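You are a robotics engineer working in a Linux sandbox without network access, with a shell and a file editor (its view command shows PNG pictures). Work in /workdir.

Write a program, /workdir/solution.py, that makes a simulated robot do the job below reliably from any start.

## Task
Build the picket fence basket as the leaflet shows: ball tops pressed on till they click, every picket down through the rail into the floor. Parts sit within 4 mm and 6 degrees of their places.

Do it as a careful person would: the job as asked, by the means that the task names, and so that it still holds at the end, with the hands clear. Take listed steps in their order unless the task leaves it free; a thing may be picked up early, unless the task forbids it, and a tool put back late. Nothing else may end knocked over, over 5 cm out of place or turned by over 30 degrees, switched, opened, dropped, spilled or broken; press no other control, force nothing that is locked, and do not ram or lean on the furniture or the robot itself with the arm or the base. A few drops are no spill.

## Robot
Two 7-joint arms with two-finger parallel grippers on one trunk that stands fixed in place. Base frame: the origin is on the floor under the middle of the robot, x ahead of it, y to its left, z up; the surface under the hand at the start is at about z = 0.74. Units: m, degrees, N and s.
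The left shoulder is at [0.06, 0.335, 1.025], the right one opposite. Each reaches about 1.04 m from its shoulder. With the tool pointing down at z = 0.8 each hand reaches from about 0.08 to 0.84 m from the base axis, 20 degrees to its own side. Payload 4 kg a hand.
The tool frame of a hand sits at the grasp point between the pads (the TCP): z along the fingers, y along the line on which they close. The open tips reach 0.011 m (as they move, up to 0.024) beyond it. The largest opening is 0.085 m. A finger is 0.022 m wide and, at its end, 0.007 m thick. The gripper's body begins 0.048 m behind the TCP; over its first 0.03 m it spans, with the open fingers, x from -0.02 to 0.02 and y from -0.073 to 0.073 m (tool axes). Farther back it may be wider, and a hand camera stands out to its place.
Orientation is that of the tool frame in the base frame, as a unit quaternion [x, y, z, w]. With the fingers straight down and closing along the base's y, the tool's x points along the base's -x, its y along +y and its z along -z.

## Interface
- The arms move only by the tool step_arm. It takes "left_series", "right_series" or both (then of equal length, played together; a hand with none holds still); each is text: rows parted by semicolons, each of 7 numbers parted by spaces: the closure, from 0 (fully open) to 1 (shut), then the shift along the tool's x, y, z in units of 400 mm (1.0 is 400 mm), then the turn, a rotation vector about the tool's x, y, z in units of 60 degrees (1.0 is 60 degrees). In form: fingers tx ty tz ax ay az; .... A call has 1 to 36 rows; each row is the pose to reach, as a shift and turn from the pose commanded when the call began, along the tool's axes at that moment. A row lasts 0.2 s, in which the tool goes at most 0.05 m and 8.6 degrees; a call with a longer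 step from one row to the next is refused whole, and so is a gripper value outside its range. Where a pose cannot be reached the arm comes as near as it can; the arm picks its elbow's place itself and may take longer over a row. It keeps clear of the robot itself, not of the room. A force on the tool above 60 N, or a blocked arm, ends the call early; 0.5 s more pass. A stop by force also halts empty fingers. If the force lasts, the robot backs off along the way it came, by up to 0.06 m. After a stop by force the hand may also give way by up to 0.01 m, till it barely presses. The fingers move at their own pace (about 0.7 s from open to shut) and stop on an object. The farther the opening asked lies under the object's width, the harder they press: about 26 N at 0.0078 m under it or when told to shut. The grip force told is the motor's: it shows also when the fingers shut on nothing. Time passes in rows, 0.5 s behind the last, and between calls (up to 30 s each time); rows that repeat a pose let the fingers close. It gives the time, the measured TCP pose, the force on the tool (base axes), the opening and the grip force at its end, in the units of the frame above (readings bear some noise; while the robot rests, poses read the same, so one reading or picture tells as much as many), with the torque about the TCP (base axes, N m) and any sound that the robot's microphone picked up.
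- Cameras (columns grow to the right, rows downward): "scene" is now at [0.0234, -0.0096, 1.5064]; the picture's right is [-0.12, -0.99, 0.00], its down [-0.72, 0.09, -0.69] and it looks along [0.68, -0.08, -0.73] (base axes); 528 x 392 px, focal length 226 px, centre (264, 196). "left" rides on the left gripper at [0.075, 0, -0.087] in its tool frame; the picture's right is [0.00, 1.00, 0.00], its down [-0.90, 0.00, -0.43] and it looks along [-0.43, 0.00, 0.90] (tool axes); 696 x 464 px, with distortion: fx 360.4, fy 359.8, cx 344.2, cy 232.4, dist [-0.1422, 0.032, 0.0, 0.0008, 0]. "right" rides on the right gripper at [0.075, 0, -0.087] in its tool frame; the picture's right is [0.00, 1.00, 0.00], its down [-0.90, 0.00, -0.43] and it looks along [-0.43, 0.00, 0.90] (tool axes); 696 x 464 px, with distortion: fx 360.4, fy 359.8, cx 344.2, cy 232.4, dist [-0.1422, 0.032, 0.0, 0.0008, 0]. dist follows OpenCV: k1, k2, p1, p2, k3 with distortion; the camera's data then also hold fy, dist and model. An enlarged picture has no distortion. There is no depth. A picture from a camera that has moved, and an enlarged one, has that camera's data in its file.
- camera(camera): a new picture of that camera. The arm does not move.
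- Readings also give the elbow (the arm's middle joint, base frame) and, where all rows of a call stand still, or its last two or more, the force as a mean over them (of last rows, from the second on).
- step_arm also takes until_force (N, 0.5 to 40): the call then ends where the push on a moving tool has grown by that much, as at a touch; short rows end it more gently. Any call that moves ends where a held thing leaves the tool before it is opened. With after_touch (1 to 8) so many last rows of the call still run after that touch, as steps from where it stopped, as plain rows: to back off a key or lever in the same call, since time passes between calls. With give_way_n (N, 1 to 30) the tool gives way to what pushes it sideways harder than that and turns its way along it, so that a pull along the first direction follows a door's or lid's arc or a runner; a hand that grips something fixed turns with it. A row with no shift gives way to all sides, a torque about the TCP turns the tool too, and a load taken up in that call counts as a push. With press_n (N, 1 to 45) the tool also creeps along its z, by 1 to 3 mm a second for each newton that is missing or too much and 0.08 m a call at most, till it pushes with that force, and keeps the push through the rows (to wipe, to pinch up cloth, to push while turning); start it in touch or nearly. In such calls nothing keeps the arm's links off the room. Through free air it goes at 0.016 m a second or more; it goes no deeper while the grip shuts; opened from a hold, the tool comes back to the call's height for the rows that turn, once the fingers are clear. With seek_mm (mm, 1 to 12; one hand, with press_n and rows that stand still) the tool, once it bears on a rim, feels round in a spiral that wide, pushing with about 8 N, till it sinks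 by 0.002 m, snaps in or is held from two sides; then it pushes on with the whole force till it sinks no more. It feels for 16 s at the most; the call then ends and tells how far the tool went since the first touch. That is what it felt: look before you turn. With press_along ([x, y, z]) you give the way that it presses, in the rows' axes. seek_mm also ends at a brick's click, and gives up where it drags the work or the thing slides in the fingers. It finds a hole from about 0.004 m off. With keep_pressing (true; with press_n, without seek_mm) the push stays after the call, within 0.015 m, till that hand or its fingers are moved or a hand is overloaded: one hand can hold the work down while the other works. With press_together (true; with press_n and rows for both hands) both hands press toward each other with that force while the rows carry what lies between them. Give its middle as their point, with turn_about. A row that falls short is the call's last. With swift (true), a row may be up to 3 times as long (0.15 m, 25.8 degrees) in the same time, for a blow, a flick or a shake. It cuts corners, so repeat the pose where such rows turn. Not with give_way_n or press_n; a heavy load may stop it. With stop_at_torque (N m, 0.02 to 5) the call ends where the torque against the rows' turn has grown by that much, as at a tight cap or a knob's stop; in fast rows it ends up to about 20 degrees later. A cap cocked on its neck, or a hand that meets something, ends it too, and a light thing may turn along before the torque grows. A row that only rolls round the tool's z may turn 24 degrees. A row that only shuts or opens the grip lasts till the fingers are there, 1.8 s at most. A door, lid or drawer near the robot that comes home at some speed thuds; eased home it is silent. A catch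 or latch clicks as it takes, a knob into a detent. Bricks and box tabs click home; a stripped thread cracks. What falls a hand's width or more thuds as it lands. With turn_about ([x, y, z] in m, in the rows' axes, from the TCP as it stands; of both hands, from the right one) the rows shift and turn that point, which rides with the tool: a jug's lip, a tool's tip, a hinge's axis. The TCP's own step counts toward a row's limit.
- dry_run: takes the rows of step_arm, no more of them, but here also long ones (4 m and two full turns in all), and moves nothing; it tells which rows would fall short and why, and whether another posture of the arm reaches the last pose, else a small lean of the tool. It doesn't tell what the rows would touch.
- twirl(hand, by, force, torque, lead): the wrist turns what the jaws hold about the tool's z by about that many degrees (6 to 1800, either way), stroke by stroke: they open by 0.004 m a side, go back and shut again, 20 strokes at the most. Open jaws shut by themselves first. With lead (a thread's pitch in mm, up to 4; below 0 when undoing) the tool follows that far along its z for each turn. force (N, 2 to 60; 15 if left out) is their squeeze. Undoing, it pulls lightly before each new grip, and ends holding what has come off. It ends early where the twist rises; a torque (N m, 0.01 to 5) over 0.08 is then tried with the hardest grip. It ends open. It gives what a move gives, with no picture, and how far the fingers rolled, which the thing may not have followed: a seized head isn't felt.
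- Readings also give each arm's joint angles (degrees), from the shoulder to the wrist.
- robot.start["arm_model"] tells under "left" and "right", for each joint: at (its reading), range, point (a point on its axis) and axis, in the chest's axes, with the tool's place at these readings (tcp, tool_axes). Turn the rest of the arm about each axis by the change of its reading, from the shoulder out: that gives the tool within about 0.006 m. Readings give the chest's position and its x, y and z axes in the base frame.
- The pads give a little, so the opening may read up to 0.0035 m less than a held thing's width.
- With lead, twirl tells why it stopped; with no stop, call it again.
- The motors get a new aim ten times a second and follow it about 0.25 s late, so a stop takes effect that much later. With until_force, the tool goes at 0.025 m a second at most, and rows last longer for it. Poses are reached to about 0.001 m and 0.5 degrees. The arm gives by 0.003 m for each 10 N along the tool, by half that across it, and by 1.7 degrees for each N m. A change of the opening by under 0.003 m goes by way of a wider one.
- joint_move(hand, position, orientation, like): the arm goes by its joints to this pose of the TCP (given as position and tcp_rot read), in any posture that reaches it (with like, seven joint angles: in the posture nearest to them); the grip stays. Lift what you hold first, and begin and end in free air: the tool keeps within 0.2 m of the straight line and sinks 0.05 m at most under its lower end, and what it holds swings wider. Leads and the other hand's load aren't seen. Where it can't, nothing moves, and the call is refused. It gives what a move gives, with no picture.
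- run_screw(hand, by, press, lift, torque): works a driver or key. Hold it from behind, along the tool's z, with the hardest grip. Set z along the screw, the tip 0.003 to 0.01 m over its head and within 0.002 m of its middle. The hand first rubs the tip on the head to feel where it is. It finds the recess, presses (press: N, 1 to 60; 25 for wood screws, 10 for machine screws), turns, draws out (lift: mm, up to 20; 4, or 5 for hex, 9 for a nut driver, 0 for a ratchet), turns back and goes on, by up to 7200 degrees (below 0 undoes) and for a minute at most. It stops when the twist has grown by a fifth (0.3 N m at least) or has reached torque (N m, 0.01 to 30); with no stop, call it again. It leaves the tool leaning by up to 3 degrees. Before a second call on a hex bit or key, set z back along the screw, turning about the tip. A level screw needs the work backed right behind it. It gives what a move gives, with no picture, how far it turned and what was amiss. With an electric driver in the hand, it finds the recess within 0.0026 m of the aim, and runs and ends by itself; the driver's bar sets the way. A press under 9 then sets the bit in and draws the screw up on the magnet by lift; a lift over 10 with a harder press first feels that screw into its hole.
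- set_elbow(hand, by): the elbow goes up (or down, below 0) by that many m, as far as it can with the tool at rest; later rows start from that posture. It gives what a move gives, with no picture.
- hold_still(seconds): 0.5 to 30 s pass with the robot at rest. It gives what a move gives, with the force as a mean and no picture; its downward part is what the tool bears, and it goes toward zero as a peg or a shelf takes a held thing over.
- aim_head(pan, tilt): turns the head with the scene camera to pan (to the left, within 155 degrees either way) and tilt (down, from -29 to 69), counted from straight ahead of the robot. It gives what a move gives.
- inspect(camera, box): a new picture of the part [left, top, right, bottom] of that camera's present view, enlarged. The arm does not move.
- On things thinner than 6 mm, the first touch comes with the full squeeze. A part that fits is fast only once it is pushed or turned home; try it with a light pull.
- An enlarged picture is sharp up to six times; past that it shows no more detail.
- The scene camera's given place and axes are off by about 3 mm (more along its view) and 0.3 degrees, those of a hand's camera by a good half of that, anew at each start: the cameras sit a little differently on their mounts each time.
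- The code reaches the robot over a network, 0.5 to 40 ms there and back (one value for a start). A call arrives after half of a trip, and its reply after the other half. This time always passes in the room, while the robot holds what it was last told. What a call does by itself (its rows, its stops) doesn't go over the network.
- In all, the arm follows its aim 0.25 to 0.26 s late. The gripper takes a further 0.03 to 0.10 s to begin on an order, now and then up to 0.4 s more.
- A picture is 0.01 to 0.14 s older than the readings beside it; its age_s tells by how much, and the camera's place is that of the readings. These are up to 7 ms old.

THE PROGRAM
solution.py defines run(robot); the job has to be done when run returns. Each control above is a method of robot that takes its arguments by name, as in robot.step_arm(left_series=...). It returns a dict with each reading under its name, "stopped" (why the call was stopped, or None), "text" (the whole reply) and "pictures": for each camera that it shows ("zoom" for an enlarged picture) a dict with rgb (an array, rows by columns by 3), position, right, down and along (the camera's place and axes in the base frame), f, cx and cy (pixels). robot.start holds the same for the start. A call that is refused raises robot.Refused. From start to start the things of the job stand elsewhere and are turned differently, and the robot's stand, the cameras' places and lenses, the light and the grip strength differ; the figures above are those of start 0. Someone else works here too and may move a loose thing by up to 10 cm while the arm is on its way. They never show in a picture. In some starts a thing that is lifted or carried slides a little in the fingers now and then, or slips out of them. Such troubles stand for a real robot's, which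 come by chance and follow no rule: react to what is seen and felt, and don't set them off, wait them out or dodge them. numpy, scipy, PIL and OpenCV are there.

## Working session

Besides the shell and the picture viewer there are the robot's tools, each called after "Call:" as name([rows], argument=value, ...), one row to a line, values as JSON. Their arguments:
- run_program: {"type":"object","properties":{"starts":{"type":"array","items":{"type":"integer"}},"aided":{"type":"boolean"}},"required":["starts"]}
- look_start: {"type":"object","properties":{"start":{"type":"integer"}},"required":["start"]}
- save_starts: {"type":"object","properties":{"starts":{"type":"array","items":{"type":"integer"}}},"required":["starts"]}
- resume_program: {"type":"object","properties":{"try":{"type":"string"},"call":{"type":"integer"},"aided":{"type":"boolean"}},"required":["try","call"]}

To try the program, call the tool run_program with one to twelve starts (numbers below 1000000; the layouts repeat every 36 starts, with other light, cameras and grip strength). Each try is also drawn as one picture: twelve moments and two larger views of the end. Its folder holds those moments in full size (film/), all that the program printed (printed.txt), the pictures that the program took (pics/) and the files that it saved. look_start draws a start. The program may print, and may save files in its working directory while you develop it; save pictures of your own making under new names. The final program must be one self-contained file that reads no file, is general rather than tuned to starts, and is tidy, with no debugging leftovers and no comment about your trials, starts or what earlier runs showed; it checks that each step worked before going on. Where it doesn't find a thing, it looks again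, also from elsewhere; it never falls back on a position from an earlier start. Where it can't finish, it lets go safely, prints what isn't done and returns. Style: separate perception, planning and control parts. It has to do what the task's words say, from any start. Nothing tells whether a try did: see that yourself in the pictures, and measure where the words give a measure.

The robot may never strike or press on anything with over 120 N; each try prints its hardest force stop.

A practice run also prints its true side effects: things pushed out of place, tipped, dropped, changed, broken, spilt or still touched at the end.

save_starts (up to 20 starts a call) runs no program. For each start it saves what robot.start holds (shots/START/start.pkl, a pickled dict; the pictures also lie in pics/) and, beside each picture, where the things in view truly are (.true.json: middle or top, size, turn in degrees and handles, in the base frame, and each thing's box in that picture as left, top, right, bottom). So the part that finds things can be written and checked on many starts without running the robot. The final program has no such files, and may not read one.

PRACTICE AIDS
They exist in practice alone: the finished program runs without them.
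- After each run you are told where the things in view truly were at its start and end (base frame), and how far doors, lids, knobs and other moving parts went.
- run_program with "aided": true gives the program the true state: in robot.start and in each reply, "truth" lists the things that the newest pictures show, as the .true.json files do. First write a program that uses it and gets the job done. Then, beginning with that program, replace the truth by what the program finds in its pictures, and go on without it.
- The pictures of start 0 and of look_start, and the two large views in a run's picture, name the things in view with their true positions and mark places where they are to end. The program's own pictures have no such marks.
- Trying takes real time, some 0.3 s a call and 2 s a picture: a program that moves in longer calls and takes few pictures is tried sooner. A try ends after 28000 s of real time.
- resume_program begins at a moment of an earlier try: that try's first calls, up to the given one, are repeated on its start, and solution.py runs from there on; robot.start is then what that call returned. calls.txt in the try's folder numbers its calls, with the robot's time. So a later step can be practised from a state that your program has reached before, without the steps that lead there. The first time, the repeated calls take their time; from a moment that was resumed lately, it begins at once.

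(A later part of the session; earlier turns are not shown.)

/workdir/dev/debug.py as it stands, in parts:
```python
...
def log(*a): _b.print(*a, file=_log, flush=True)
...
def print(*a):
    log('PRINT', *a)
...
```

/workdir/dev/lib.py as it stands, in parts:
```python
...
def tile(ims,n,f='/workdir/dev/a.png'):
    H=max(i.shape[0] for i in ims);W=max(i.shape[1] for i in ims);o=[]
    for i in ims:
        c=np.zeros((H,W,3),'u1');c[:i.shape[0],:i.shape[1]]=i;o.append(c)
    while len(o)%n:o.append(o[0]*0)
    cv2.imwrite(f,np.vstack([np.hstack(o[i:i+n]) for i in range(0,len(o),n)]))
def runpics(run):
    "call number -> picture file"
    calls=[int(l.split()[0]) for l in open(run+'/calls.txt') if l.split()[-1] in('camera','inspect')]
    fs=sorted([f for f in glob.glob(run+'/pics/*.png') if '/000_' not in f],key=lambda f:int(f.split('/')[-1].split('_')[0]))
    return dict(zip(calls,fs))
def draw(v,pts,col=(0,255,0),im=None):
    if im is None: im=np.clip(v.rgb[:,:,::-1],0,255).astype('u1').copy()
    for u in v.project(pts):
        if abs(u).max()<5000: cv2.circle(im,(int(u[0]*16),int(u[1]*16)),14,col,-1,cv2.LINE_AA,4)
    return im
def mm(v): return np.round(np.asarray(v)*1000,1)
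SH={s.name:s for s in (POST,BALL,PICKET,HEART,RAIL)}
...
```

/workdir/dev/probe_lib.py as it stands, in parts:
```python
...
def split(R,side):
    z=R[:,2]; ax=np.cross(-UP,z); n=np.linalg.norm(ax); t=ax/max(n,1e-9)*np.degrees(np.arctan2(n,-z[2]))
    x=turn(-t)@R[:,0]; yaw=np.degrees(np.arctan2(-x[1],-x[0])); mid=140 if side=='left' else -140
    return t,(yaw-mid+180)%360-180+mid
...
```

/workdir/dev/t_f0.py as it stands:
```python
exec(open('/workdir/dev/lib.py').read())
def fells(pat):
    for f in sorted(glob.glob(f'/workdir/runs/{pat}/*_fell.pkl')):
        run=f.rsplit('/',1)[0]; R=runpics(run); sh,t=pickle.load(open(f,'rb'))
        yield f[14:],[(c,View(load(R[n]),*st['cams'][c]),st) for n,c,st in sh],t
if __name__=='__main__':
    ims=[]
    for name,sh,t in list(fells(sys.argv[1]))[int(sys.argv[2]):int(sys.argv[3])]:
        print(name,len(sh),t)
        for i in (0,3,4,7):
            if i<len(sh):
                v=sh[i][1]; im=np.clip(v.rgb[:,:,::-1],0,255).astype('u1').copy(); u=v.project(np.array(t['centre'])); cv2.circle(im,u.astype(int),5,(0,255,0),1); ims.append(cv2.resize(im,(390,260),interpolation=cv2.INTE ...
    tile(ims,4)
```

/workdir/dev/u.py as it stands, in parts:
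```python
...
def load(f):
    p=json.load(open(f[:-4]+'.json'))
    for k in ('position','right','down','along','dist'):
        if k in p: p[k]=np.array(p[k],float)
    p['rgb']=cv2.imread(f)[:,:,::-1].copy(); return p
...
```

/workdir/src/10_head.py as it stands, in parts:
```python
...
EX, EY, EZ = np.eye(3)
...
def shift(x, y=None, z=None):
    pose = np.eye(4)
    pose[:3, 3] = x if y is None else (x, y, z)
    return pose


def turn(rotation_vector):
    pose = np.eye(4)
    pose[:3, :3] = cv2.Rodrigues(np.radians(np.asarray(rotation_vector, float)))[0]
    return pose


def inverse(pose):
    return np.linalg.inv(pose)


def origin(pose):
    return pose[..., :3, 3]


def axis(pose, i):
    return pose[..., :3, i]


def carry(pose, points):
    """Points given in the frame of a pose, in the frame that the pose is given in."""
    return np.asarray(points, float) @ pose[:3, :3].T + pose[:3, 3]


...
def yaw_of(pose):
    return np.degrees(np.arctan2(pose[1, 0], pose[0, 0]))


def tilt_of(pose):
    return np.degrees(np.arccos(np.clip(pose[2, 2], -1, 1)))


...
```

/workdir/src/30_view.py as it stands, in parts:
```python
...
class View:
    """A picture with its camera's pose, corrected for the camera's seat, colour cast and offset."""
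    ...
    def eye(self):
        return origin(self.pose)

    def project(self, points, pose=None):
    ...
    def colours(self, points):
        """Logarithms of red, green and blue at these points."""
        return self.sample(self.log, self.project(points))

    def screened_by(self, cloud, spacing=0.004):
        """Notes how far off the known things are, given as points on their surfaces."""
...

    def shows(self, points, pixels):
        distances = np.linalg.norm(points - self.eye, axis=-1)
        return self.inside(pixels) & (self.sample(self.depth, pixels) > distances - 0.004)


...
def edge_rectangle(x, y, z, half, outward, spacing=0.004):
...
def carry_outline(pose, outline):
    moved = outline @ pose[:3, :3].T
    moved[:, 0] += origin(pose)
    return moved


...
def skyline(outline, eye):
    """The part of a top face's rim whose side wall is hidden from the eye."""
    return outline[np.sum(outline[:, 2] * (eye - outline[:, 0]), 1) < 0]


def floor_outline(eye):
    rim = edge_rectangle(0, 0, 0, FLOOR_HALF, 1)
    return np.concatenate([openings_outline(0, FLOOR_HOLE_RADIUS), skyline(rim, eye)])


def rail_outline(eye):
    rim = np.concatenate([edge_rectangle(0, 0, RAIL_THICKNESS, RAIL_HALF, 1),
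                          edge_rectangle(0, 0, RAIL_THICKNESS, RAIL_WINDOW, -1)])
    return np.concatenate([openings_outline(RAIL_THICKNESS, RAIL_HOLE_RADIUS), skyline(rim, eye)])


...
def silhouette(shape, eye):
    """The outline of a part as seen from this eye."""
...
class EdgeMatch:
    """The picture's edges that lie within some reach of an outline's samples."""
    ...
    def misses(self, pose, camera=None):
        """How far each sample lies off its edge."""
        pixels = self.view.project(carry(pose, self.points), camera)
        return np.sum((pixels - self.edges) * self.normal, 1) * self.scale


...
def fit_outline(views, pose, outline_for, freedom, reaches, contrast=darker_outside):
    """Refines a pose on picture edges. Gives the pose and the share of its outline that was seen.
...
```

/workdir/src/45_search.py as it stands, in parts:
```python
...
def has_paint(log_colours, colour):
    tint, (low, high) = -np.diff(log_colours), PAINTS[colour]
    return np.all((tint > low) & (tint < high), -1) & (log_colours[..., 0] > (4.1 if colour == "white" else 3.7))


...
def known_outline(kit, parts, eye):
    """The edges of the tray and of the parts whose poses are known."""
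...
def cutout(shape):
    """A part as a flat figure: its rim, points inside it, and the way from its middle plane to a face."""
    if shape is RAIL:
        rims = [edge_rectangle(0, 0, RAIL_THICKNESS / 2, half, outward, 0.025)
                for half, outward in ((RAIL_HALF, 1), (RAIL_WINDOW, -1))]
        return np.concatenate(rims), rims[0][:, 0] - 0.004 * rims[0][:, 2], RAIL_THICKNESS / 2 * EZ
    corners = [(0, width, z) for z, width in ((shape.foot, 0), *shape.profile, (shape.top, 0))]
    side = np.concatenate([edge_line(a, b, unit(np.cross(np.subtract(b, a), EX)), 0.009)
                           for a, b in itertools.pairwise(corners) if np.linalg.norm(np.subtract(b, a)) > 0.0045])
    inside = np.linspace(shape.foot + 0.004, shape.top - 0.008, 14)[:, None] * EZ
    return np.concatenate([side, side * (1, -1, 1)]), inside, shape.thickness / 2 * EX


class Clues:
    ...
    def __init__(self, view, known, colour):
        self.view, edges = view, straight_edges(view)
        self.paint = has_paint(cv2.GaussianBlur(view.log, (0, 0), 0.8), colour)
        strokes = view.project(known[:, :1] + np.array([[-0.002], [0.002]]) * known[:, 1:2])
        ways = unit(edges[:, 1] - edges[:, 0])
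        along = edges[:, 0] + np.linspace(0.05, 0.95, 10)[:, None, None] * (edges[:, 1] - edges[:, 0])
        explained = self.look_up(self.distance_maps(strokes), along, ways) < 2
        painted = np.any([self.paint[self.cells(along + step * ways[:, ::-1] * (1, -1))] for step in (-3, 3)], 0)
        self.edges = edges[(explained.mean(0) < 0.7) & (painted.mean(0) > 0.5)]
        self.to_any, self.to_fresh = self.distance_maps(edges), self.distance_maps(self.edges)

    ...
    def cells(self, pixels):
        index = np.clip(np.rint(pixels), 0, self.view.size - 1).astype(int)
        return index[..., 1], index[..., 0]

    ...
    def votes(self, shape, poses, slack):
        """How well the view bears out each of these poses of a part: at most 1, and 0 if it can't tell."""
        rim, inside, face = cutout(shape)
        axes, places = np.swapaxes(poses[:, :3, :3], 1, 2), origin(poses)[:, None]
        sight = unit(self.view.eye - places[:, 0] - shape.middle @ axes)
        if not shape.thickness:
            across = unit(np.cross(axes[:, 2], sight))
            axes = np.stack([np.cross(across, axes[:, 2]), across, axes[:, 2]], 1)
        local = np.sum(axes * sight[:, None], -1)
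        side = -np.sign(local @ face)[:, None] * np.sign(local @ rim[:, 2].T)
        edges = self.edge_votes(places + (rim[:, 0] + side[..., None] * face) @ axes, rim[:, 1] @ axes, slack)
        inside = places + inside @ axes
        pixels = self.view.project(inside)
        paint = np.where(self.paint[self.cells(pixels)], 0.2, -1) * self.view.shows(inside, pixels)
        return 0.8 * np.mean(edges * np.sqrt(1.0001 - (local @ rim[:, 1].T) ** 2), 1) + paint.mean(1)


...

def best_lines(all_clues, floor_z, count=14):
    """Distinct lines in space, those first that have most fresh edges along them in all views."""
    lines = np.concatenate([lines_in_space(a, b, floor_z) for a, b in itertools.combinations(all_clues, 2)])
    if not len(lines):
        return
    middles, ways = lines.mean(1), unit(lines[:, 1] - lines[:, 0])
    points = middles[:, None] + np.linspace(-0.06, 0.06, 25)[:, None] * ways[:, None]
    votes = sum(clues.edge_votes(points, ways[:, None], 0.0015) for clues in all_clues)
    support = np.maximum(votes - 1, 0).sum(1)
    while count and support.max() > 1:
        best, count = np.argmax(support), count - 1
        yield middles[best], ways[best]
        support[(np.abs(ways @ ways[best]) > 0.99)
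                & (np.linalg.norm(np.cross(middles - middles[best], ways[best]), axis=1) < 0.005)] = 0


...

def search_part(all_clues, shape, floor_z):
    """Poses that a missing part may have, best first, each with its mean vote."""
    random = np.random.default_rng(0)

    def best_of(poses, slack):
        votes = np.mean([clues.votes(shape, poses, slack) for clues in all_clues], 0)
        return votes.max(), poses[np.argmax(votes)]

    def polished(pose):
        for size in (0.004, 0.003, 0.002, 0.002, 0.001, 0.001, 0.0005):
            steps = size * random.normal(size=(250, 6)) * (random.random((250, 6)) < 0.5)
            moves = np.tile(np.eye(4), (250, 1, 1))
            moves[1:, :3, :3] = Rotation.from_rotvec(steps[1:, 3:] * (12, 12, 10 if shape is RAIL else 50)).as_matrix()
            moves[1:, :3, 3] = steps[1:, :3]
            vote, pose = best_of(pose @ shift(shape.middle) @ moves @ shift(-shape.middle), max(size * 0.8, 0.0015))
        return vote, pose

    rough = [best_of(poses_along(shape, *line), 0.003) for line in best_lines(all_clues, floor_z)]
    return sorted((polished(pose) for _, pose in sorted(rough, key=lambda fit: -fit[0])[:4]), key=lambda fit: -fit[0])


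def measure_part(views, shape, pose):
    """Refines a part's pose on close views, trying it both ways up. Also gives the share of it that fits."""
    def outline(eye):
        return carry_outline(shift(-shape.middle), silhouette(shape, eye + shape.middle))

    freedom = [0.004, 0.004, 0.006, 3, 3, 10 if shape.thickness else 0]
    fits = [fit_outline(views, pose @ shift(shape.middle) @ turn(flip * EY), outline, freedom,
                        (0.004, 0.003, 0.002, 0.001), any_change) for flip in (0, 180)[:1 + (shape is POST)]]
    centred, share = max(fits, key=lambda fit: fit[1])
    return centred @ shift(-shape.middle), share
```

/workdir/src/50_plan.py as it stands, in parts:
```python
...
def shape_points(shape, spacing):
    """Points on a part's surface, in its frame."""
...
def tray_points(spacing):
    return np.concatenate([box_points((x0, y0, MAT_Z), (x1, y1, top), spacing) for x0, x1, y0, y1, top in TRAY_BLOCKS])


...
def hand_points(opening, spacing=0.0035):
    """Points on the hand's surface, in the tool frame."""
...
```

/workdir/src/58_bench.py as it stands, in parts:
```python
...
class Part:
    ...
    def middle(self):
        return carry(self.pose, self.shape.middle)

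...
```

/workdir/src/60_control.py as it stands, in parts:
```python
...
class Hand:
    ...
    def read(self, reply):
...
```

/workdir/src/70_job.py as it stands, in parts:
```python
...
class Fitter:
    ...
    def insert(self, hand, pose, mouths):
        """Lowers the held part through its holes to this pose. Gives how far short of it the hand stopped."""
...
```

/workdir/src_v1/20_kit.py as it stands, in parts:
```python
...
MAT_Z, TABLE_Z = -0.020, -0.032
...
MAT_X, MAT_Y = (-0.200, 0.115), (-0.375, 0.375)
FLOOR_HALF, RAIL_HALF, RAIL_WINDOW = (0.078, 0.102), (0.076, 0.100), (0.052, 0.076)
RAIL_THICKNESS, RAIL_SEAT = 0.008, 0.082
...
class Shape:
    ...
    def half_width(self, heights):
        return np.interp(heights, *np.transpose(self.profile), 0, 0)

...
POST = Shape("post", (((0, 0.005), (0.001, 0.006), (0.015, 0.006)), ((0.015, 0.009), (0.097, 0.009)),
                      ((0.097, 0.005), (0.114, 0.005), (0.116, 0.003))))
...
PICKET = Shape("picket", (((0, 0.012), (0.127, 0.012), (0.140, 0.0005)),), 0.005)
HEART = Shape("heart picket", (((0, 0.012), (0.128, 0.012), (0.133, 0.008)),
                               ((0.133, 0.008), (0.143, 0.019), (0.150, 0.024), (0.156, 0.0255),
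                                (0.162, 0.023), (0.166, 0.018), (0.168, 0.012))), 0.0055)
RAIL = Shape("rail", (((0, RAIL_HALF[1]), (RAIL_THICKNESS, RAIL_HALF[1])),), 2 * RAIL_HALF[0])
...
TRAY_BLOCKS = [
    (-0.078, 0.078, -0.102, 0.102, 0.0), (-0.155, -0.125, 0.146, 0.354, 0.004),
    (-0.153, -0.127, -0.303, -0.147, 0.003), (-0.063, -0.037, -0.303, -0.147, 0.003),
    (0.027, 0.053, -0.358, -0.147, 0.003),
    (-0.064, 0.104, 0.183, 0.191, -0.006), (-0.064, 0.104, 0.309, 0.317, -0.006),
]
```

View /workdir/dev/a.png

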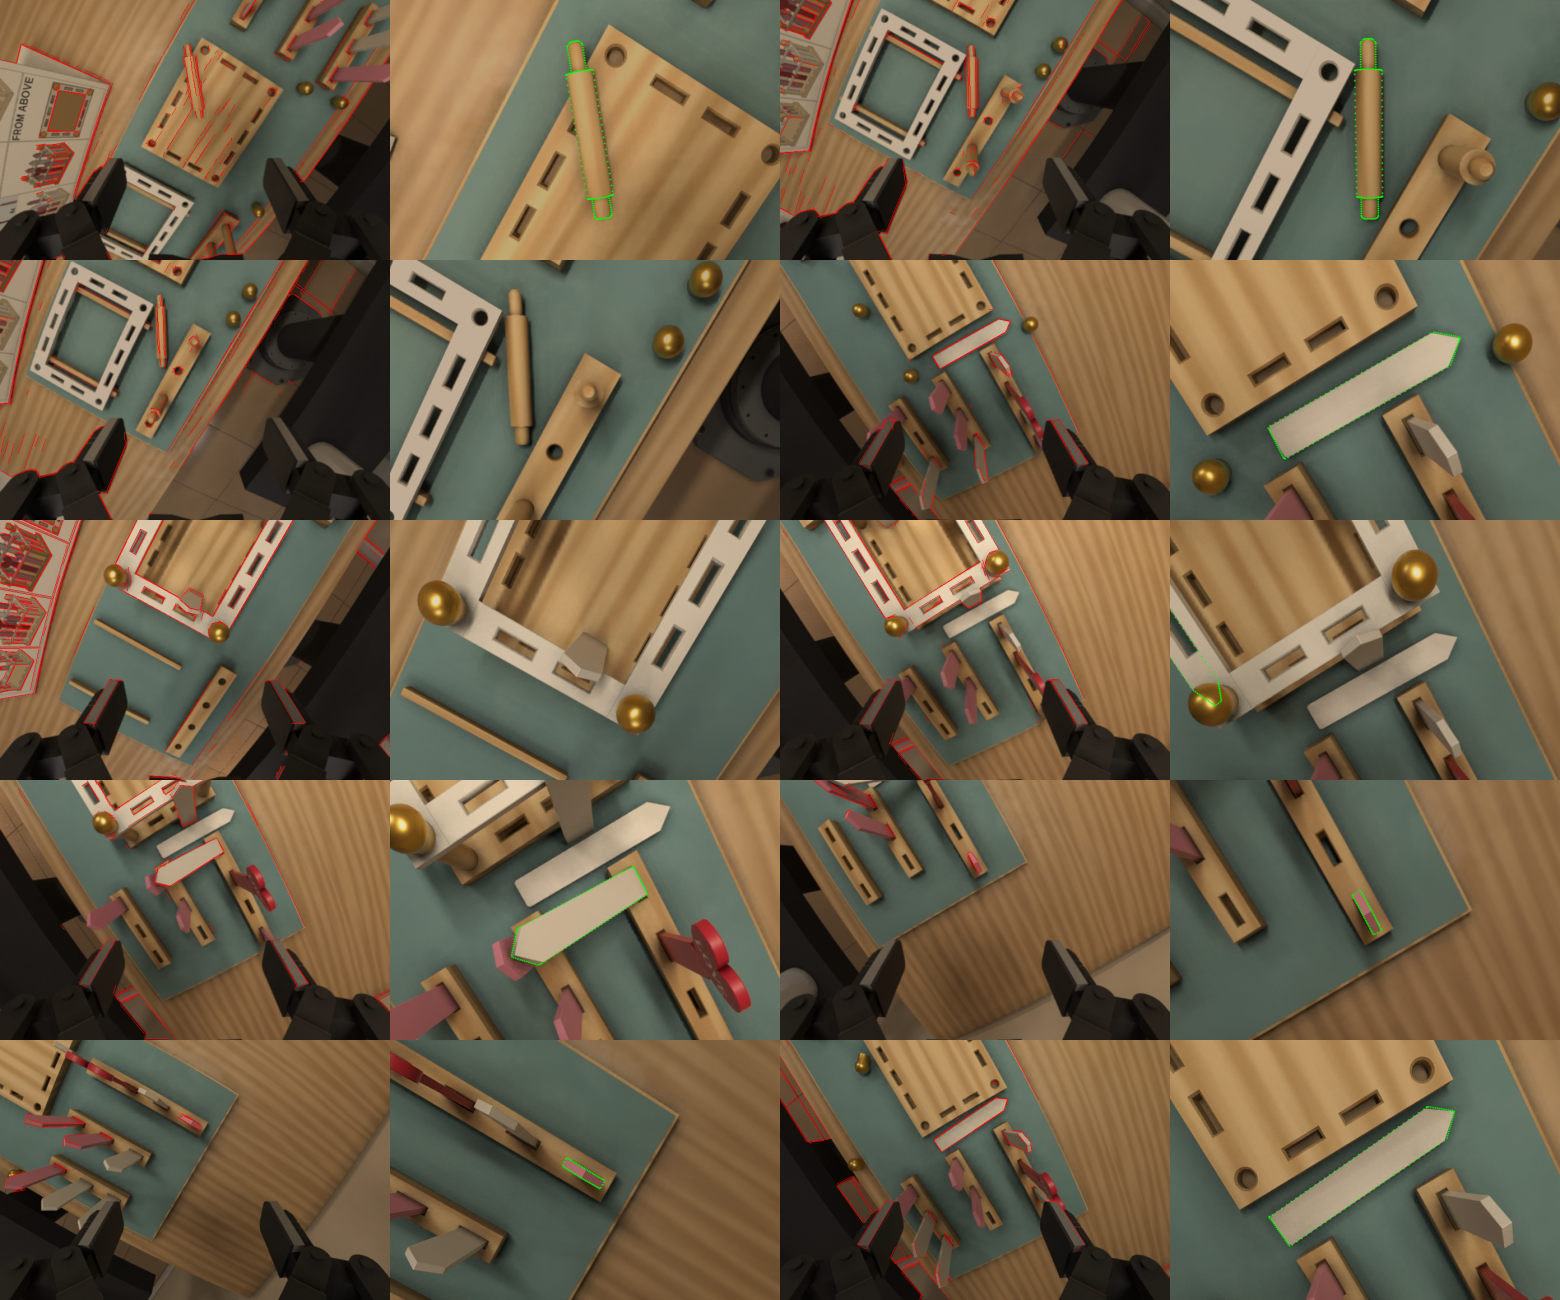

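```bash
cd /workdir && python - <<'E'
s=open('src/45_search.py').read()
s=s.replace('''    """A part as a flat figure: its rim, points inside it, and the way from its middle plane to a face."""
    if shape is RAIL:
        rims = [edge_rectangle(0, 0, RAIL_THICKNESS / 2, half, outward, 0.025)
                for half, outward in ((RAIL_HALF, 1), (RAIL_WINDOW, -1))]
        return np.concatenate(rims), rims[0][:, 0] - 0.004 * rims[0][:, 2], RAIL_THICKNESS / 2 * EZ
''','''    """A part as a flat figure: its rim, points inside it, and the way from its middle plane to a face.

    A stick's rim also has samples beyond its ends, where no edge may run on.
    """
    if shape is RAIL:
        rims = [edge_rectangle(0, 0, RAIL_THICKNESS / 2, half, outward, 0.025)
                for half, outward in ((RAIL_HALF, 1), (RAIL_WINDOW, -1))]
        return np.concatenate(rims), rims[0][:, 0] - 0.004 * rims[0][:, 2], RAIL_THICKNESS / 2 * EZ
''')
s=s.replace('''    inside = np.linspace(shape.foot''','''    beyond = [[(0, shape.half_width(0.05), z), EZ, EY] for past in (0.01, 0.02, 0.03) for z in (-past, shape.top + past)]
    side = np.concatenate([side, beyond])
    inside = np.linspace(shape.foot''')
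s=s.replace('''        inside = places + inside @ axes
''','''        beyond = np.abs(rim[:, 0, 2] - shape.middle[2]) > shape.middle[2] + 0.005
        edges[:, beyond] = -2 * np.maximum(edges[:, beyond], 0)
        inside = places + inside @ axes
''')
s=s.replace('''        self.edges = edges[(explained''','''        painted &= view.depth[self.cells(along)] > 0.15
        self.edges = edges[(explained''')
s=s.replace('''def search_part(all_clues, shape, floor_z):''','''def search_part(all_clues, shape, floor_z, guesses):''')
s=s.replace('''    return sorted((polished(pose) for _, pose in sorted(rough, key=lambda fit: -fit[0])[:4]), key=lambda fit: -fit[0])''','''    rough = sorted(rough, key=lambda fit: -fit[0])[:6] + [best_of(np.array(guesses), 0.003)]
    return sorted((polished(pose) for _, pose in rough), key=lambda fit: -fit[0])''')
s=s.replace('count=14','count=20')
a=s.index('def measure_part')
s=s[:a]+'''def measure_part(views, shape, pose):
    """Refines a part's pose on close views. Also gives the share of its outline that fits."""
    lit_face = shape in (PICKET, HEART) and abs(pose[2, 0]) > 0.6

    def outline(eye):
        samples = silhouette(shape, eye + shape.middle)
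        if lit_face:
            samples[:, 0, 0] = np.sign(eye[0]) * shape.thickness / 2
        return carry_outline(shift(-shape.middle), samples)

    flips = (0, 180) if shape is POST else (180 * (shape is RAIL and tilt_of(pose) > 90),)
    freedom = [0.004, 0.004, 0.006, 3, 3, 10 if shape.thickness else 0]
    fits = [fit_outline(views, pose @ shift(shape.middle) @ turn(flip * EY), outline, freedom,
                        (0.004, 0.003, 0.002, 0.001), any_change) for flip in flips]
    centred, share = max(fits, key=lambda fit: fit[1])
    log("flips", [fit[1] for fit in fits])
    return centred @ shift(-shape.middle), share


def painted_share(views, shape, pose, colour):
    """The share of a part's visible middle line that has its paint."""
    points = carry(pose, cutout(shape)[1])
    seen = np.concatenate([has_paint(view.colours(points), colour)[view.shows(points, view.project(points))]
                           for view in views])
    return seen.sum() / max(len(seen), 4)


'''
open('src/45_search.py','w').write(s)

s=open('src/30_view.py').read()
s=s.replace('''    def shows(self, points, pixels):''','''    def blank_out(self, points):
        """Marks all that lies within these points' outline as hidden."""
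        ahead = (points - self.eye) @ axis(self.pose, 2) > 0.5 * np.linalg.norm(points - self.eye, axis=1)
        if ahead.any():
            hull = cv2.convexHull(self.project(points[ahead]).astype(np.int32))
            cv2.polylines(cv2.fillConvexPoly(self.depth, hull, 0), [hull], True, 0, 12)

    def shows(self, points, pixels):''')
s=s.replace('''def rail_outline(eye):''','''def tray_outline(eye):
    rims = [edge_rectangle((x0 + x1) / 2, (y0 + y1) / 2, top, ((x1 - x0) / 2, (y1 - y0) / 2), 1, 0.008)
            for x0, x1, y0, y1, top in TRAY_BLOCKS[1:]]
    return np.concatenate([floor_outline(eye), skyline(np.concatenate(rims), eye)])


def rail_outline(eye):''')
open('src/30_view.py','w').write(s)
s=open('dev/lib.py').read()
s+='\ndef log(*a): pass\n'
open('dev/lib.py','w').write(s)
E
cat > dev/t_tray.py <<'E'
import sys; sys.path.insert(0,'/workdir/dev')
from t_f0 import *
res=defaultdict(list)
for name,sh,t in fells(sys.argv[1]):
    st=sh[0][2]; parts=[(SH[n],p) for n,p,col,f in st['parts'] if n in SH]; kit=st['kit']
    for i in (3,4,6,8):
        c,v,st=sh[i]
        v.screened_by(np.concatenate([carry(p,shape_points(s,0.004)) for s,p in parts]+[carry(st['kit'],tray_points(0.004))]+[carry(h[0],hand_points(round(h[1],3))) for h in st['hands'].values()]))
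        o=[]
        for f in (floor_outline,tray_outline):
            p,share=fit_outline([v],kit,f,[.01,.01,0,0,0,2],(.008,.004,.002,.001)); o+=[mm(origin(p)-origin(kit))[:2],round(yaw_of(p)-yaw_of(kit),2),round(share,2)]
        if i in(3,4): print(name,c,*o)
        if c!='scene':
          for k,(x0,x1,y0,y1,top) in enumerate(TRAY_BLOCKS+[(*MAT_X,*MAT_Y,MAT_Z)]):
            rim=edge_rectangle((x0 + x1) / 2, (y0 + y1) / 2, top, ((x1 - x0) / 2, (y1 - y0) / 2), 1, 0.004)
            for nm,n in (('x0',-EX),('x1',EX),('y0',-EY),('y1',EY)):
                r=rim[rim[:,2]@n>.9]
                if k<7: r=skyline(r,carry(inverse(p),v.eye))
                if len(r): res[k,nm]+=list(-EdgeMatch(v,p,r,.003 if k<7 else .008,darker_outside if k<7 else lambda s:s[...,0]-s[...,2]).misses(p)*n.sum())
for k in sorted(res):
    if res[k]: print(k,len(res[k]),mm(np.median(res[k])),end=' | ')
E
python dev/t_tray.py '015_*'
```

```text
015_start1/088_fell.pkl scene [0.1 0. ] 0.0 0.91 [0.1 0. ] 0.04 0.83
015_start1/088_fell.pkl left [-0.1 -0.3] 0.03 0.93 [-0.1 -0.3] -0.02 0.9
015_start1/111_fell.pkl scene [0.1 0. ] 0.0 0.91 [0.1 0. ] 0.04 0.82
015_start1/111_fell.pkl left [1.  0.7] 0.36 0.89 [0.6 0.8] 0.04 0.66
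015_start1/134_fell.pkl scene [0.1 0. ] 0.0 0.91 [0.1 0. ] 0.05 0.82
015_start1/134_fell.pkl left [-1.3 -0.7] -1.17 0.6 [0.7 1.4] 0.28 0.48
015_start13/195_fell.pkl scene [-0.2 -0. ] 0.0 0.97 [-0.2 -0. ] 0.05 0.92
015_start13/195_fell.pkl right [-0.2 -0.4] 0.09 0.99 [-0.2 -0.3] 0.07 1.0
015_start13/403_fell.pkl scene [-2.9  2.6] 0.69 0.84 [-2.9  2.6] 0.7 0.82
015_start13/403_fell.pkl left [-1.8  1.3] 2.54 0.34 [ 1.1 -2.9] -0.07 0.53
015_start13/443_fell.pkl scene [-2.9  2.6] 0.64 0.85 [-2.8  2.6] 0.65 0.83
015_start13/443_fell.pkl right [-3.   2.8] 0.7 0.88 [-3.   2.8] 0.79 0.86
015_start13/467_fell.pkl scene [-2.9  2.6] 0.63 0.83 [-2.8  2.6] 0.65 0.81
015_start13/467_fell.pkl right [-5.3  3. ] 2.11 0.74 [-3.   2.3] 0.59 0.62
015_start13/502_fell.pkl scene [-2.7  2.5] 0.63 0.84 [-2.7  2.5] 0.64 0.8
015_start13/502_fell.pkl right [0. 0.] 0.0 0.0 [-1.  -0.3] 0.13 0.95
015_start14/255_fell.pkl scene [0. 0.] -0.0 0.96 [0.1 0.1] 0.09 0.94
015_start14/255_fell.pkl right [-0.4 -0.5] -0.02 0.97 [-0.4 -0.5] -0.02 0.96
015_start14/278_fell.pkl scene [0. 0.] -0.0 0.96 [0.1 0. ] 0.1 0.94
015_start14/278_fell.pkl right [-0.1 -0.2] -0.01 1.0 [-0.1 -0.2] -0.03 1.0
(0, 'x0') 547 -0.1 | (0, 'x1') 383 0.1 | (0, 'y0') 178 -0.1 | (0, 'y1') 173 0.1 | (1, 'x0') 386 -0.0 | (1, 'x1') 164 0.3 | (1, 'y0') 30 -0.8 | (1, 'y1') 48 -2.1 | (2, 'x0') 256 -0.4 | (2, 'y0') 40 0.8 | (2, 'y1') 47 -0.4 | (3, 'x0') 231 -0.0 | (3, 'x1') 93 0.1 | (3, 'y0') 56 0.1 | (3, 'y1') 28 -0.5 | (4, 'x0') 186 -0.0 | (4, 'x1') 436 0.1 | (4, 'y0') 23 1.2 | (4, 'y1') 23 -0.5 | (5, 'x0') 5 -0.7 | (5, 'x1') 5 -0.8 | (5, 'y1') 236 -1.8 | (6, 'x0') 3 -1.9 | (6, 'x1') 4 -0.6 | (6, 'y1') 197 0.2 | (7, 'x0') 2362 2.9 | (7, 'x1') 1524 1.4 | (7, 'y0') 719 -1.3 | (7, 'y1') 444 0.5 | 
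```

```bash
cd /workdir && ls src && grep -n "tray_outline\|blank_out" src/*.py && awk '/stroke 3.65/,/DROPPING white picket 20/' runs/015_start13/log.txt | grep -v TRUE | sed 's/ T \[[^]]*\]//; s/ q \[[^]]*\]//' | cut -c1-150 | head -60
```

```text
10_head.py
20_kit.py
30_view.py
40_find.py
45_search.py
50_plan.py
55_grasp.py
58_bench.py
60_control.py
65_scout.py
70_job.py
src/30_view.py:69:    def blank_out(self, points):
src/30_view.py:142:def tray_outline(eye):
stroke 3.652182342210682
  #302 714s/916s r s15 [ 450.4 -141.7  936.9] F [0.0, -0.1, -0.2] w22.4  
  #303 716s/918s r s8 [ 449.9 -142.4  898.3] F [-0.2, 0.4, 0.4] w22.4 {'until_force': 5} 
  #304 717s/920s r s5 [ 450.1 -142.4  886.7] F [0.1, 0.1, 0.1] w22.4 {'until_force': 5} 
  #305 718s/923s r s1 [ 450.4 -142.3  887. ] F [-0.3, -0.2, 0.9] w4.9  
  #306 720s/925s r s3 [ 450.1 -142.5  917.4] F [-0.2, 0.3, 0.3] w4.9  
  #307 722s/928s r s9 [ 471.5  -99.4 1051.4] F [0.5, 0.3, -0.2] w4.9  
  #308 728s/936s r s29 [471.3 -98.2 905.6] F [-0.4, -0.3, -0.7] w4.9 {'until_force': 3} 
  #309 732s/941s r s16 [471.8 -97.9 882.2] F [-0.6, -0.1, 0.0] w4.9 {'until_force': 3} stopped in row 15 (right hand): TOUCH
pusher slide -0.5
  #310 733s/943s r s1 [471.4 -98.2 885.8] F [0.2, -0.1, -0.3] w4.9  
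  #311 737s/952s r s17 [387.  -98.6 885.5] F [-0.7, -0.1, 0.5] w4.9 {'until_force': 3} 
  #312 738s/954s r s2 [395.9 -98.7 885.8] F [0.6, 0.8, 0.8] w4.9  
  #313 741s/957s r s12 [ 450.1 -143.3  939.6] F [0.3, 0.1, 0.1] w4.9  
  #314 742s/959s r s6 [ 450.4 -143.9  914.1] F [0.8, -0.7, 0.3] w4.9 {'until_force': 6} 
  #315 746s/965s r s17 [ 450.8 -142.1  886.9] F [-0.5, 0.3, 1.5] w4.9 {'until_force': 6} stopped in row 17 (right hand): TOUCH
PECK [0. 0. 0.] short -0.1
  #316 747s/967s r s1 [ 451.  -143.1  886.8] F [0.0, 0.0, 0.7] w22.1  
  #317 749s/969s r s4 [ 451.3 -144.5  926.5] F [-0.1, 0.7, -0.2] w22.1  
  #318 752s/971s r s7 [ 336.6 -149.8  952.1] F [-0.2, 0.2, 0.8] w85.1  
  #319 inspect {'camera': 'right', 'box': [279, 104, 414, 194]}
  #320 754s/974s r s5 [ 336.5 -210.7  950.3] F [0.3, 1.1, -0.8] w85.1  
  #321 inspect {'camera': 'right', 'box': [283, 28, 412, 113]}
===== ball top at (-64, 88) mm from the floor's middle
choose ball top [338.6 -95.9 771. ] 3.3
  #322 761s/984s r s11 [335.8 -92.9 824. ] F [0.5, -0.3, -0.1] w36.3  
  #323 inspect {'camera': 'right', 'box': [222, 149, 466, 312]}
again ball top (array([0.1, 0.7, 0. ]), np.float64(0.0))
  #324 764s/988s r s6 [334.9 -92.6 795.5] F [0.3, -0.3, -0.2] w36.3 {'until_force': 5} 
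  #325 765s/989s r s5 [335.2 -92.3 783.4] F [0.1, -0.7, -0.3] w36.3 {'until_force': 5} 
  #326 766s/990s r s1 [335.2 -92.3 783.3] F [0.5, -0.5, 0.2] w23.1  
  #327 767s/991s r s3 [335.3 -92.8 812.9] F [1.5, 0.4, -1.6] w23.1  
  #328 770s/995s r s12 [432.8 121.1 936.9] F [-0.6, -0.9, 0.3] w23.1  
  #329 772s/997s r s6 [433.3 121.4 908.9] F [0.1, 0.6, -0.8] w23.1 {'until_force': 6} 
  #330 774s/1001s r s11 [433.9 122.7 903.7] F [-0.2, 0.2, 0.5] w23.1 {'until_force': 6} stopped in row 7 (right hand): TOUCH
PECK [0. 0. 0.] short 10.4
  #331 774s/1002s r s1 [432.9 121.4 908.1] F [0.0, -0.1, -0.4] w23.1  
  #332 775s/1003s r s1 [434.7 122.  908.6] F [0.4, 0.5, -0.1] w23.1 {'until_force': 6} 
  #333 777s/1006s r s11 [435.9 122.2 903.8] F [0.8, -0.2, 0.1] w23.1 {'until_force': 6} stopped in row 6 (right hand): TOUCH
PECK [1. 0. 0.] short 10.5
  #334 778s/1007s r s1 [435.7 120.8 907.8] F [0.9, 0.1, -0.4] w23.1  
  #335 778s/1008s r s1 [434.8 122.9 907.6] F [-0.4, 0.8, 0.2] w23.1 {'until_force': 6} 
  #336 780s/1011s r s11 [434.8 124.5 903.6] F [-0.1, -1.0, 1.9] w23.1 {'until_force': 6} stopped in row 6 (right hand): TOUCH
PECK [-1.  0.  0.] short 10.3
  #337 781s/1012s r s1 [434.7 124.6 909. ] F [-0.2, 0.1, -0.4] w23.1  
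  #338 782s/1012s r s1 [435.7 123.6 908.4] F [0.1, -0.7, -0.3] w23.1 {'until_force': 6} 
  #339 783s/1015s r s11 [436.  124.4 903.5] F [0.0, 0.3, 0.8] w23.1 {'until_force': 6} stopped in row 6 (right hand): TOUCH
PECK [0. 1. 0.] short 10.2
  #340 784s/1016s r s1 [436.6 123.2 908.5] F [-0.3, 0.2, 0.8] w23.1  
  #341 785s/1017s r s1 [434.2 123.3 908.3] F [-0.1, -0.2, 0.2] w23.1 {'until_force': 6} 
  #342 786s/1020s r s11 [434.5 124.2 903.5] F [-0.3, 0.2, 2.6] w23.1 {'until_force': 6} stopped in row 6 (right hand): TOUCH
PECK [-0. -1.  0.] short 10.2
  #343 787s/1022s r s1 [434.1 123.1 908.7] F [0.6, -0.6, -0.2] w23.1  
  #344 788s/1023s r s2 [435.2 123.2 932.4] F [0.0, -0.6, -0.3] w23.1  
  #345 789s/1024s r s1 [437.  117.5 932.3] F [0.0, 0.1, -0.3] w23.1  
  #346 793s/1031s r s19 [435.8 115.5 903.8] F [1.1, 0.2, 0.7] w23.1 {'until_force': 3} stopped in row 18 (right hand): TOUCH
GAUGE -0.5
  #347 794s/1032s r s1 [436.9 115.5 911.4] F [0.8, 0.2, -0.1] w23.1  
  #348 795s/1033s r s2 [434.5 122.2 911.7] F [0.7, 0.4, 0.1] w23.1 {'until_force': 6} 
  #349 795s/1034s r s1 [433.5 122.2 907.9] F [0.3, -0.6, 0.3] w23.1 {'until_force': 6} 
```

```bash
cd /workdir && grep -B3 "^PUT" runs/015_start13/log.txt | sed 's/ T \[[^]]*\]//; s/ q \[[^]]*\]//' | cut -c1-140 | grep -v "^--" | head -48; grep "^kit" runs/015_start13/log.txt; python - <<'E'
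import re
for l in open('/workdir/runs/015_start13/log.txt'):
    m=re.search(r' F \[([^]]*)\]',l)
    if m and (max(abs(float(x)) for x in m[1].split(',')[:2])>2.2 or 'heard' in l): print(re.sub(r' [Tq] \[[^]]*\]','',l)[:170].rstrip())
E
```

```text
  #204 480s/637s l s13 [563.6 -57.9 841.2] F [-0.6, -0.5, -0.4] w17.6 {'until_force': 6} stopped in row 13 (left hand): TOUCH
        TRUE fence post [ 0.2 -0.3  0. ] base [ 0.4 -0.  -0. ] tilt 0 yaw -90.0 model 0.1 30.3
PECK [0. 0. 0.] short -0.0
PUT post -0.0 -0.0 0
  #214 503s/659s l s12 [563.4 118.5 840.9] F [-0.3, 0.1, -0.1] w17.4 {'until_force': 6} stopped in row 12 (left hand): TOUCH
        TRUE fence post [-0.3  0.4 -0.2] base [-0.4  0.3  0.2] tilt 0 yaw -105.0 model 0.1 0.2
PECK [0. 0. 0.] short -0.2
PUT post -0.2 -0.2 0
  #224 526s/684s l s13 [435.2 -56.4 841.7] F [0.2, -0.3, 0.3] w17.8 {'until_force': 6} stopped in row 13 (left hand): TOUCH
        TRUE fence post [ 0.8  0.1 -0.2] base [-0.1 -0.8  0.2] tilt 0 yaw -120.0 model 0.3 0.3
PECK [0. 0. 0.] short -0.2
PUT post -0.2 -0.2 0
  #237 553s/719s l s11 [435.7 117.6 840.9] F [0.7, -0.1, -0.7] w17.9 {'until_force': 6} stopped in row 11 (left hand): TOUCH
        TRUE fence post [ 1.1 -0.  -0.5] base [0.8 0.8 0.5] tilt 0 yaw -104.0 model 0.2 135.0
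PECK [1. 0. 0.] short -0.5
PUT post -0.5 -0.5 0
  #248 575s/745s l s15 [564.5  28.5 870. ] F [0.8, 0.5, -0.2] w23.4 {'until_force': 6} stopped in row 15 (left hand): TOUCH
        TRUE fence rail [-0.4 -0.6  0.3] base [ 0.6  0.4 -0.3] tilt 0 yaw -90.0 model 0.3 -179.8
PECK [0. 0. 0.] short 0.3
PUT rail 0.3 0.3 0
  #259 614s/789s l s11 [563.6 -58.8 894.3] F [-0.7, -0.1, 1.4] w23.2 {'until_force': 6} heard: snap | stopped in row 11 (left hand): TOUCH
        TRUE ball top [ 0.4  0.1 -0.2] base [0.3 0.1 0.3] tilt 1 yaw -158.0 model 0.3 -149.9
PECK [0. 0. 0.] short -0.3
PUT ball top -0.3 -0.3 1
  #275 659s/836s r s6 [564.7 114.7 907.3] F [-0.3, -0.1, 0.1] w22.8 {'until_force': 6} 
  #276 662s/841s r s11 [564.7 116.  888.9] F [-0.3, 0.6, 4.0] w22.8 {'until_force': 6} heard: snap
PECK [0. 0. 0.] short -2.9
PUT ball top -2.9 -2.9 1
  #298 694s/885s r s1 [440.  -57.4 911.6] F [-0.1, 0.8, 0.2] w22.9 {'until_force': 6} 
  #299 697s/891s r s11 [439.8 -55.2 896.1] F [-0.1, 1.1, -0.3] w22.9 {'until_force': 6} heard: snap | stopped in row 11 (right hand): TOUCH
PECK [-0. -1.  0.] short 0.0
PUT ball top 0.0 0.0 1
  #376 825s/1085s r s2 [432.5 122.3 909.3] F [-0.3, 0.5, -0.4] w23.1 {'until_force': 6} 
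  #377 828s/1092s r s12 [432.1 122.4 893.2] F [-0.1, 0.2, 0.1] w22.9 {'until_force': 6} heard: snap | stopped in row 12 (right hand): TOUCH
PECK [-1.  -1.7  0. ] short 0.4
PUT ball top 0.4 0.4 1
  #417 899s/1186s r s12 [562.3  32.9 891.1] F [0.4, 1.2, 0.6] w4.7 {'until_force': 6} stopped in row 12 (right hand): TOUCH
        TRUE fence picket [ 0.9 -0.4 -0.2] base [-0.4  0.9  0.2] tilt 1 yaw -90.0 model 0.1 -179.7
PECK [1. 0. 0.] short -0.2
PUT white picket -0.2 -0.2 0
  #477 993s/1302s r s14 [563.3  73.4 893.1] F [-0.6, 2.2, 0.1] w4.9 {'until_force': 6} stopped in row 14 (right hand): TOUCH
        TRUE fence picket [ 1.3 -0.8  0.1] base [-0.8  1.3  0.1] tilt 2 yaw -90.0 model 0.8 -179.8
PECK [0. 0. 0.] short -0.1
PUT pink picket -0.1 -0.1 0
kit [499.5  30.1 772. ] 0.05875712286258061 {'scene': 1, 'left': 3, 'right': 3}
  #178 441s/589s r s15 [471.7 -98.7 941.5] F [-0.4, -0.7, -0.5] w9.9  heard: thud
  #200 470s/625s l s1 [358.6 198.5 839.2] F [2.4, 0.7, 0.4] w17.6
  #259 614s/789s l s11 [563.6 -58.8 894.3] F [-0.7, -0.1, 1.4] w23.2 {'until_force': 6} heard: snap | stopped in row 11 (left hand): TOUCH
  #276 662s/841s r s11 [564.7 116.  888.9] F [-0.3, 0.6, 4.0] w22.8 {'until_force': 6} heard: snap
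  #299 697s/891s r s11 [439.8 -55.2 896.1] F [-0.1, 1.1, -0.3] w22.9 {'until_force': 6} heard: snap | stopped in row 11 (right hand): TOUCH
  #377 828s/1092s r s12 [432.1 122.4 893.2] F [-0.1, 0.2, 0.1] w22.9 {'until_force': 6} heard: snap | stopped in row 12 (right hand): TOUCH
  #386 851s/1117s r s24 [ 474.8  119.1 1050.6] F [-0.1, -0.4, 0.0] w8.1  heard: thud
  #426 921s/1205s r s28 [ 521.4  -58.7 1050.7] F [0.6, -0.1, -1.1] w10.2  heard: thud
```

```bash
cd /workdir && ls runs/015_start13 runs/015_start13/film; sed -n '/#236 /,/#260 /p' runs/015_start13/log.txt | sed 's/ T \[[^]]*\]//' | cut -c1-170
```

```text
runs/015_start13:
195_fell.pkl
403_fell.pkl
443_fell.pkl
467_fell.pkl
502_fell.pkl
calls.txt
film
film.png
log.txt
pics
printed.txt
solution.py

runs/015_start13/film:
00_0s.png
01_32s.png
02_57s.png
03_101s.png
04_154s.png
05_238s.png
06_299s.png
07_432s.png
08_602s.png
09_793s.png
10_885s.png
11_1027s.png
  #236 551s/712s l s1 [435.2 117.4 856.4] F [0.7, -0.1, 0.0] w17.9 q [ 20  31 -14 105  10  45 -84] {'until_force': 6} 
        TRUE fence post [ 0.2  0.2 -1. ] base [0.3 0.  1. ] tilt 0 yaw -104.0 model 0.2 135.0
  #237 553s/719s l s11 [435.7 117.6 840.9] F [0.7, -0.1, -0.7] w17.9 q [ 20  33 -13 106  10  43 -84] {'until_force': 6} stopped in row 11 (left hand): TOUCH
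        TRUE fence post [ 1.1 -0.  -0.5] base [0.8 0.8 0.5] tilt 0 yaw -104.0 model 0.2 135.0
PECK [1. 0. 0.] short -0.5
PUT post -0.5 -0.5 0
  #238 554s/721s l s1 [435.6 117.7 840.8] F [0.2, 0.4, 0.3] w35.5 q [ 20  33 -13 106  10  43 -84]  
  #239 556s/722s l s4 [435.4 118.2 880.1] F [0.8, 0.0, -1.0] w35.5 q [ 19  29 -14 103   9  49 -82]  
===== rail at (0, 0) mm from the floor's middle
choose rail [519.3 280.1 766. ] 0.2
  #240 561s/726s l s24 [583.5 280.1 822.6] F [-0.7, 0.6, 0.5] w40.3 q [-19  51 -44  86  39  59  55]  
  #241 camera {'camera': 'left'}
rail share 0.8380281690140845
again rail (array([0.5, 0.3, 0. ]), np.float64(0.0))
  #242 563s/729s l s6 [583.8 278.8 794.1] F [-0.2, 0.0, 0.5] w40.3 q [-18  54 -42  87  40  56  54] {'until_force': 5} 
  #243 564s/730s l s5 [583.9 279.7 781.8] F [0.4, 0.0, 0.7] w40.3 q [-17  54 -41  87  41  54  53] {'until_force': 5} 
  #244 566s/732s l s1 [583.8 279.9 782. ] F [-0.7, 0.2, 1.1] w23.9 q [-17  54 -41  87  41  54  53]  
  #245 567s/733s l s3 [583.6 279.3 812. ] F [-0.1, -0.1, 0.0] w23.9 q [-18  52 -42  86  39  57  55]  
        TRUE fence rail [-0.6 -0.5  0.3] base [ 0.5  0.6 -0.3] tilt 0 yaw -90.0 model 0.3 -179.8
  #246 570s/736s l s13 [564.6  28.1 918.1] F [0.0, -0.1, -0.4] w23.9 q [ 12  51 -44  64  33  77  38]  
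        TRUE fence rail [-0.8 -0.5  0.4] base [ 0.5  0.8 -0.4] tilt 0 yaw -90.0 model 0.3 -179.8
  #247 572s/739s l s6 [564.8  28.9 892.5] F [-0.1, 1.7, -0.2] w23.9 q [ 11  52 -43  66  34  74  38] {'until_force': 6} 
        TRUE fence rail [-1.  -0.3  0.8] base [ 0.3  1.  -0.8] tilt 0 yaw -90.0 model 0.3 -179.8
  #248 575s/745s l s15 [564.5  28.5 870. ] F [0.8, 0.5, -0.2] w23.4 q [ 11  54 -42  68  35  71  37] {'until_force': 6} stopped in row 15 (left hand): TOUCH
        TRUE fence rail [-0.4 -0.6  0.3] base [ 0.6  0.4 -0.3] tilt 0 yaw -90.0 model 0.3 -179.8
PECK [0. 0. 0.] short 0.3
PUT rail 0.3 0.3 0
  #249 576s/746s l s1 [564.5  28.5 870. ] F [-0.7, 0.2, -0.8] w39.7 q [ 11  54 -42  68  35  71  37]  
  #250 578s/747s l s4 [564.7  28.9 910.3] F [-1.0, 0.8, 0.7] w39.7 q [ 12  51 -43  65  33  76  39]  
===== ball top at (64, -88) mm from the floor's middle
choose ball top [394.   39.6 771. ] 0.8
  #251 596s/771s l s20 [393.2  37.  906.3] F [-0.3, 0.6, -0.3] w35.7 q [ 29  26 -22 104  20  48 -61]  
  #252 inspect {'camera': 'left', 'box': [259, 162, 417, 266]}
again ball top (array([-0.4, -0.8,  0. ]), np.float64(81.6))
  #253 602s/777s l s22 [392.1  37.8 796.1] F [-0.1, 0.7, -0.9] w35.7 q [ 35  36 -14 112  27  30 -69] {'until_force': 5} 
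  #254 604s/778s l s5 [392.5  38.1 784.7] F [0.3, -0.6, 0.2] w35.7 q [ 36  38 -13 112  28  29 -70] {'until_force': 5} 
  #255 605s/779s l s1 [392.5  38.1 784.6] F [-0.5, 0.7, 0.3] w23.2 q [ 36  38 -13 112  28  29 -70]  
  #256 606s/780s l s3 [393.5  38.5 814. ] F [0.4, 0.0, 0.6] w23.2 q [ 33  35 -16 111  27  34 -69]  
        TRUE ball top [ 0.3 -0.5 -0.5] base [0.2 0.5 0.6] tilt 0 yaw 172.0 model 0.2 -179.8
  #257 609s/783s l s12 [561.3 -56.4 934.1] F [0.1, -0.6, 0.0] w23.2 q [ 36  49 -12  54  17  77 -78]  
        TRUE ball top [-0.4  0.1 -0.5] base [-0.4 -0.3  0.5] tilt 0 yaw -158.0 model 0.3 -149.8
  #258 611s/785s l s6 [562.7 -58.  907.8] F [0.1, -0.6, -0.4] w23.2 q [ 36  50 -12  56  17  74 -78] {'until_force': 6} 
        TRUE ball top [ 0.3 -0.2  0.3] base [ 0.2  0.3 -0.2] tilt 0 yaw -158.0 model 0.3 -149.9
  #259 614s/789s l s11 [563.6 -58.8 894.3] F [-0.7, -0.1, 1.4] w23.2 q [ 36  51 -11  57  17  72 -79] {'until_force': 6} heard: snap | stopped in row 11 (left hand): TOUCH
        TRUE ball top [ 0.4  0.1 -0.2] base [0.3 0.1 0.3] tilt 1 yaw -158.0 model 0.3 -149.9
PECK [0. 0. 0.] short -0.3
PUT ball top -0.3 -0.3 1
  #260 614s/790s l s1 [562.5 -58.8 894.5] F [0.0, -0.3, 0.2] w35.8 q [ 36  51 -12  57  17  72 -79]  
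```

```bash
cd /workdir && sed -n '/#281 /,/#301 /p' runs/015_start13/log.txt | sed 's/ T \[[^]]*\]//; s/ q \[[^]]*\]//' | cut -c1-130; cat > dev/t_x.py <<'E'
import sys; sys.path.insert(0,'/workdir/dev')
from t_f0 import *
run='/workdir/runs/015_start13'; R=runpics(run)
sh,t=pickle.load(open(sorted(glob.glob(run+'/*_fell.pkl'))[0],'rb')); st=sh[0][2]; kit=st['kit']; ims=[]
for n,c in ((252,'left'),(264,'right'),(269,'right'),(280,'right'),(319,'right'),(323,'right')):
    v=View(load(R[n]),*st['cams'][c]); ims.append(cv2.resize(draw(v,known_outline(kit,[],v.eye)[:,0]),(464,309),interpolation=cv2.INTER_AREA))
tile(ims,3)
E
python dev/t_x.py
```

```text
  #281 673s/853s r s7 [ 283.2 -223.1  785.8] F [-0.1, -0.3, 0.0] w36.1 {'until_force': 5} 
  #282 674s/855s r s5 [ 283.1 -222.6  773.9] F [-0.3, 0.0, -0.9] w36.1 {'until_force': 5} 
  #283 675s/856s r s1 [ 283.6 -222.6  774.1] F [0.0, 0.9, -0.1] w22.9  
  #284 676s/857s r s3 [ 283.1 -222.8  804. ] F [0.6, 0.6, 0.5] w22.9  
  #285 680s/861s r s14 [440.7 -57.8 938. ] F [-0.5, 0.5, 0.1] w22.9  
  #286 682s/863s r s6 [440.5 -57.6 911.2] F [-0.7, -0.3, -0.2] w22.9 {'until_force': 6} 
  #287 683s/866s r s11 [440.8 -57.1 906.9] F [-0.5, 0.0, 1.3] w22.9 {'until_force': 6} stopped in row 6 (right hand): TOUCH
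PECK [0. 0. 0.] short 10.8
  #288 684s/868s r s1 [440.6 -57.2 911.5] F [-0.2, 0.0, -0.4] w22.9  
  #289 685s/868s r s1 [439.4 -57.2 911.5] F [-0.1, 0.2, 0.5] w22.9 {'until_force': 6} 
  #290 686s/872s r s11 [439.8 -57.7 906.6] F [0.1, 0.0, 1.2] w22.9 {'until_force': 6} stopped in row 6 (right hand): TOUCH
PECK [1. 0. 0.] short 10.5
  #291 687s/873s r s1 [439.6 -57.7 911.6] F [-0.8, -0.4, 0.3] w22.9  
  #292 688s/874s r s1 [440.9 -56.5 911.3] F [0.2, -0.6, 0.1] w22.9 {'until_force': 6} 
  #293 690s/878s r s11 [441.8 -57.  906.7] F [-0.5, 0.1, 1.4] w22.9 {'until_force': 6} stopped in row 6 (right hand): TOUCH
PECK [-1.  0.  0.] short 10.6
  #294 690s/879s r s1 [441.5 -57.2 911. ] F [0.0, 0.1, 0.5] w22.9  
  #295 691s/880s r s1 [440.6 -59.4 911. ] F [-1.7, 0.1, -0.6] w22.9 {'until_force': 6} 
  #296 693s/883s r s11 [440.9 -58.7 906.9] F [-1.2, -0.4, 0.7] w22.9 {'until_force': 6} stopped in row 6 (right hand): TOUCH
PECK [0. 1. 0.] short 10.8
  #297 694s/884s r s1 [440.8 -58.9 911.6] F [0.3, 0.4, 0.3] w22.9  
  #298 694s/885s r s1 [440.  -57.4 911.6] F [-0.1, 0.8, 0.2] w22.9 {'until_force': 6} 
  #299 697s/891s r s11 [439.8 -55.2 896.1] F [-0.1, 1.1, -0.3] w22.9 {'until_force': 6} heard: snap | stopped in row 11 (right han
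PECK [-0. -1.  0.] short 0.0
PUT ball top 0.0 0.0 1
  #300 698s/893s r s1 [440.8 -55.9 896. ] F [-0.4, -0.5, 0.0] w36.3  
  #301 699s/894s r s4 [439.6 -57.2 936.6] F [-1.1, 0.0, 0.0] w36.3  
```

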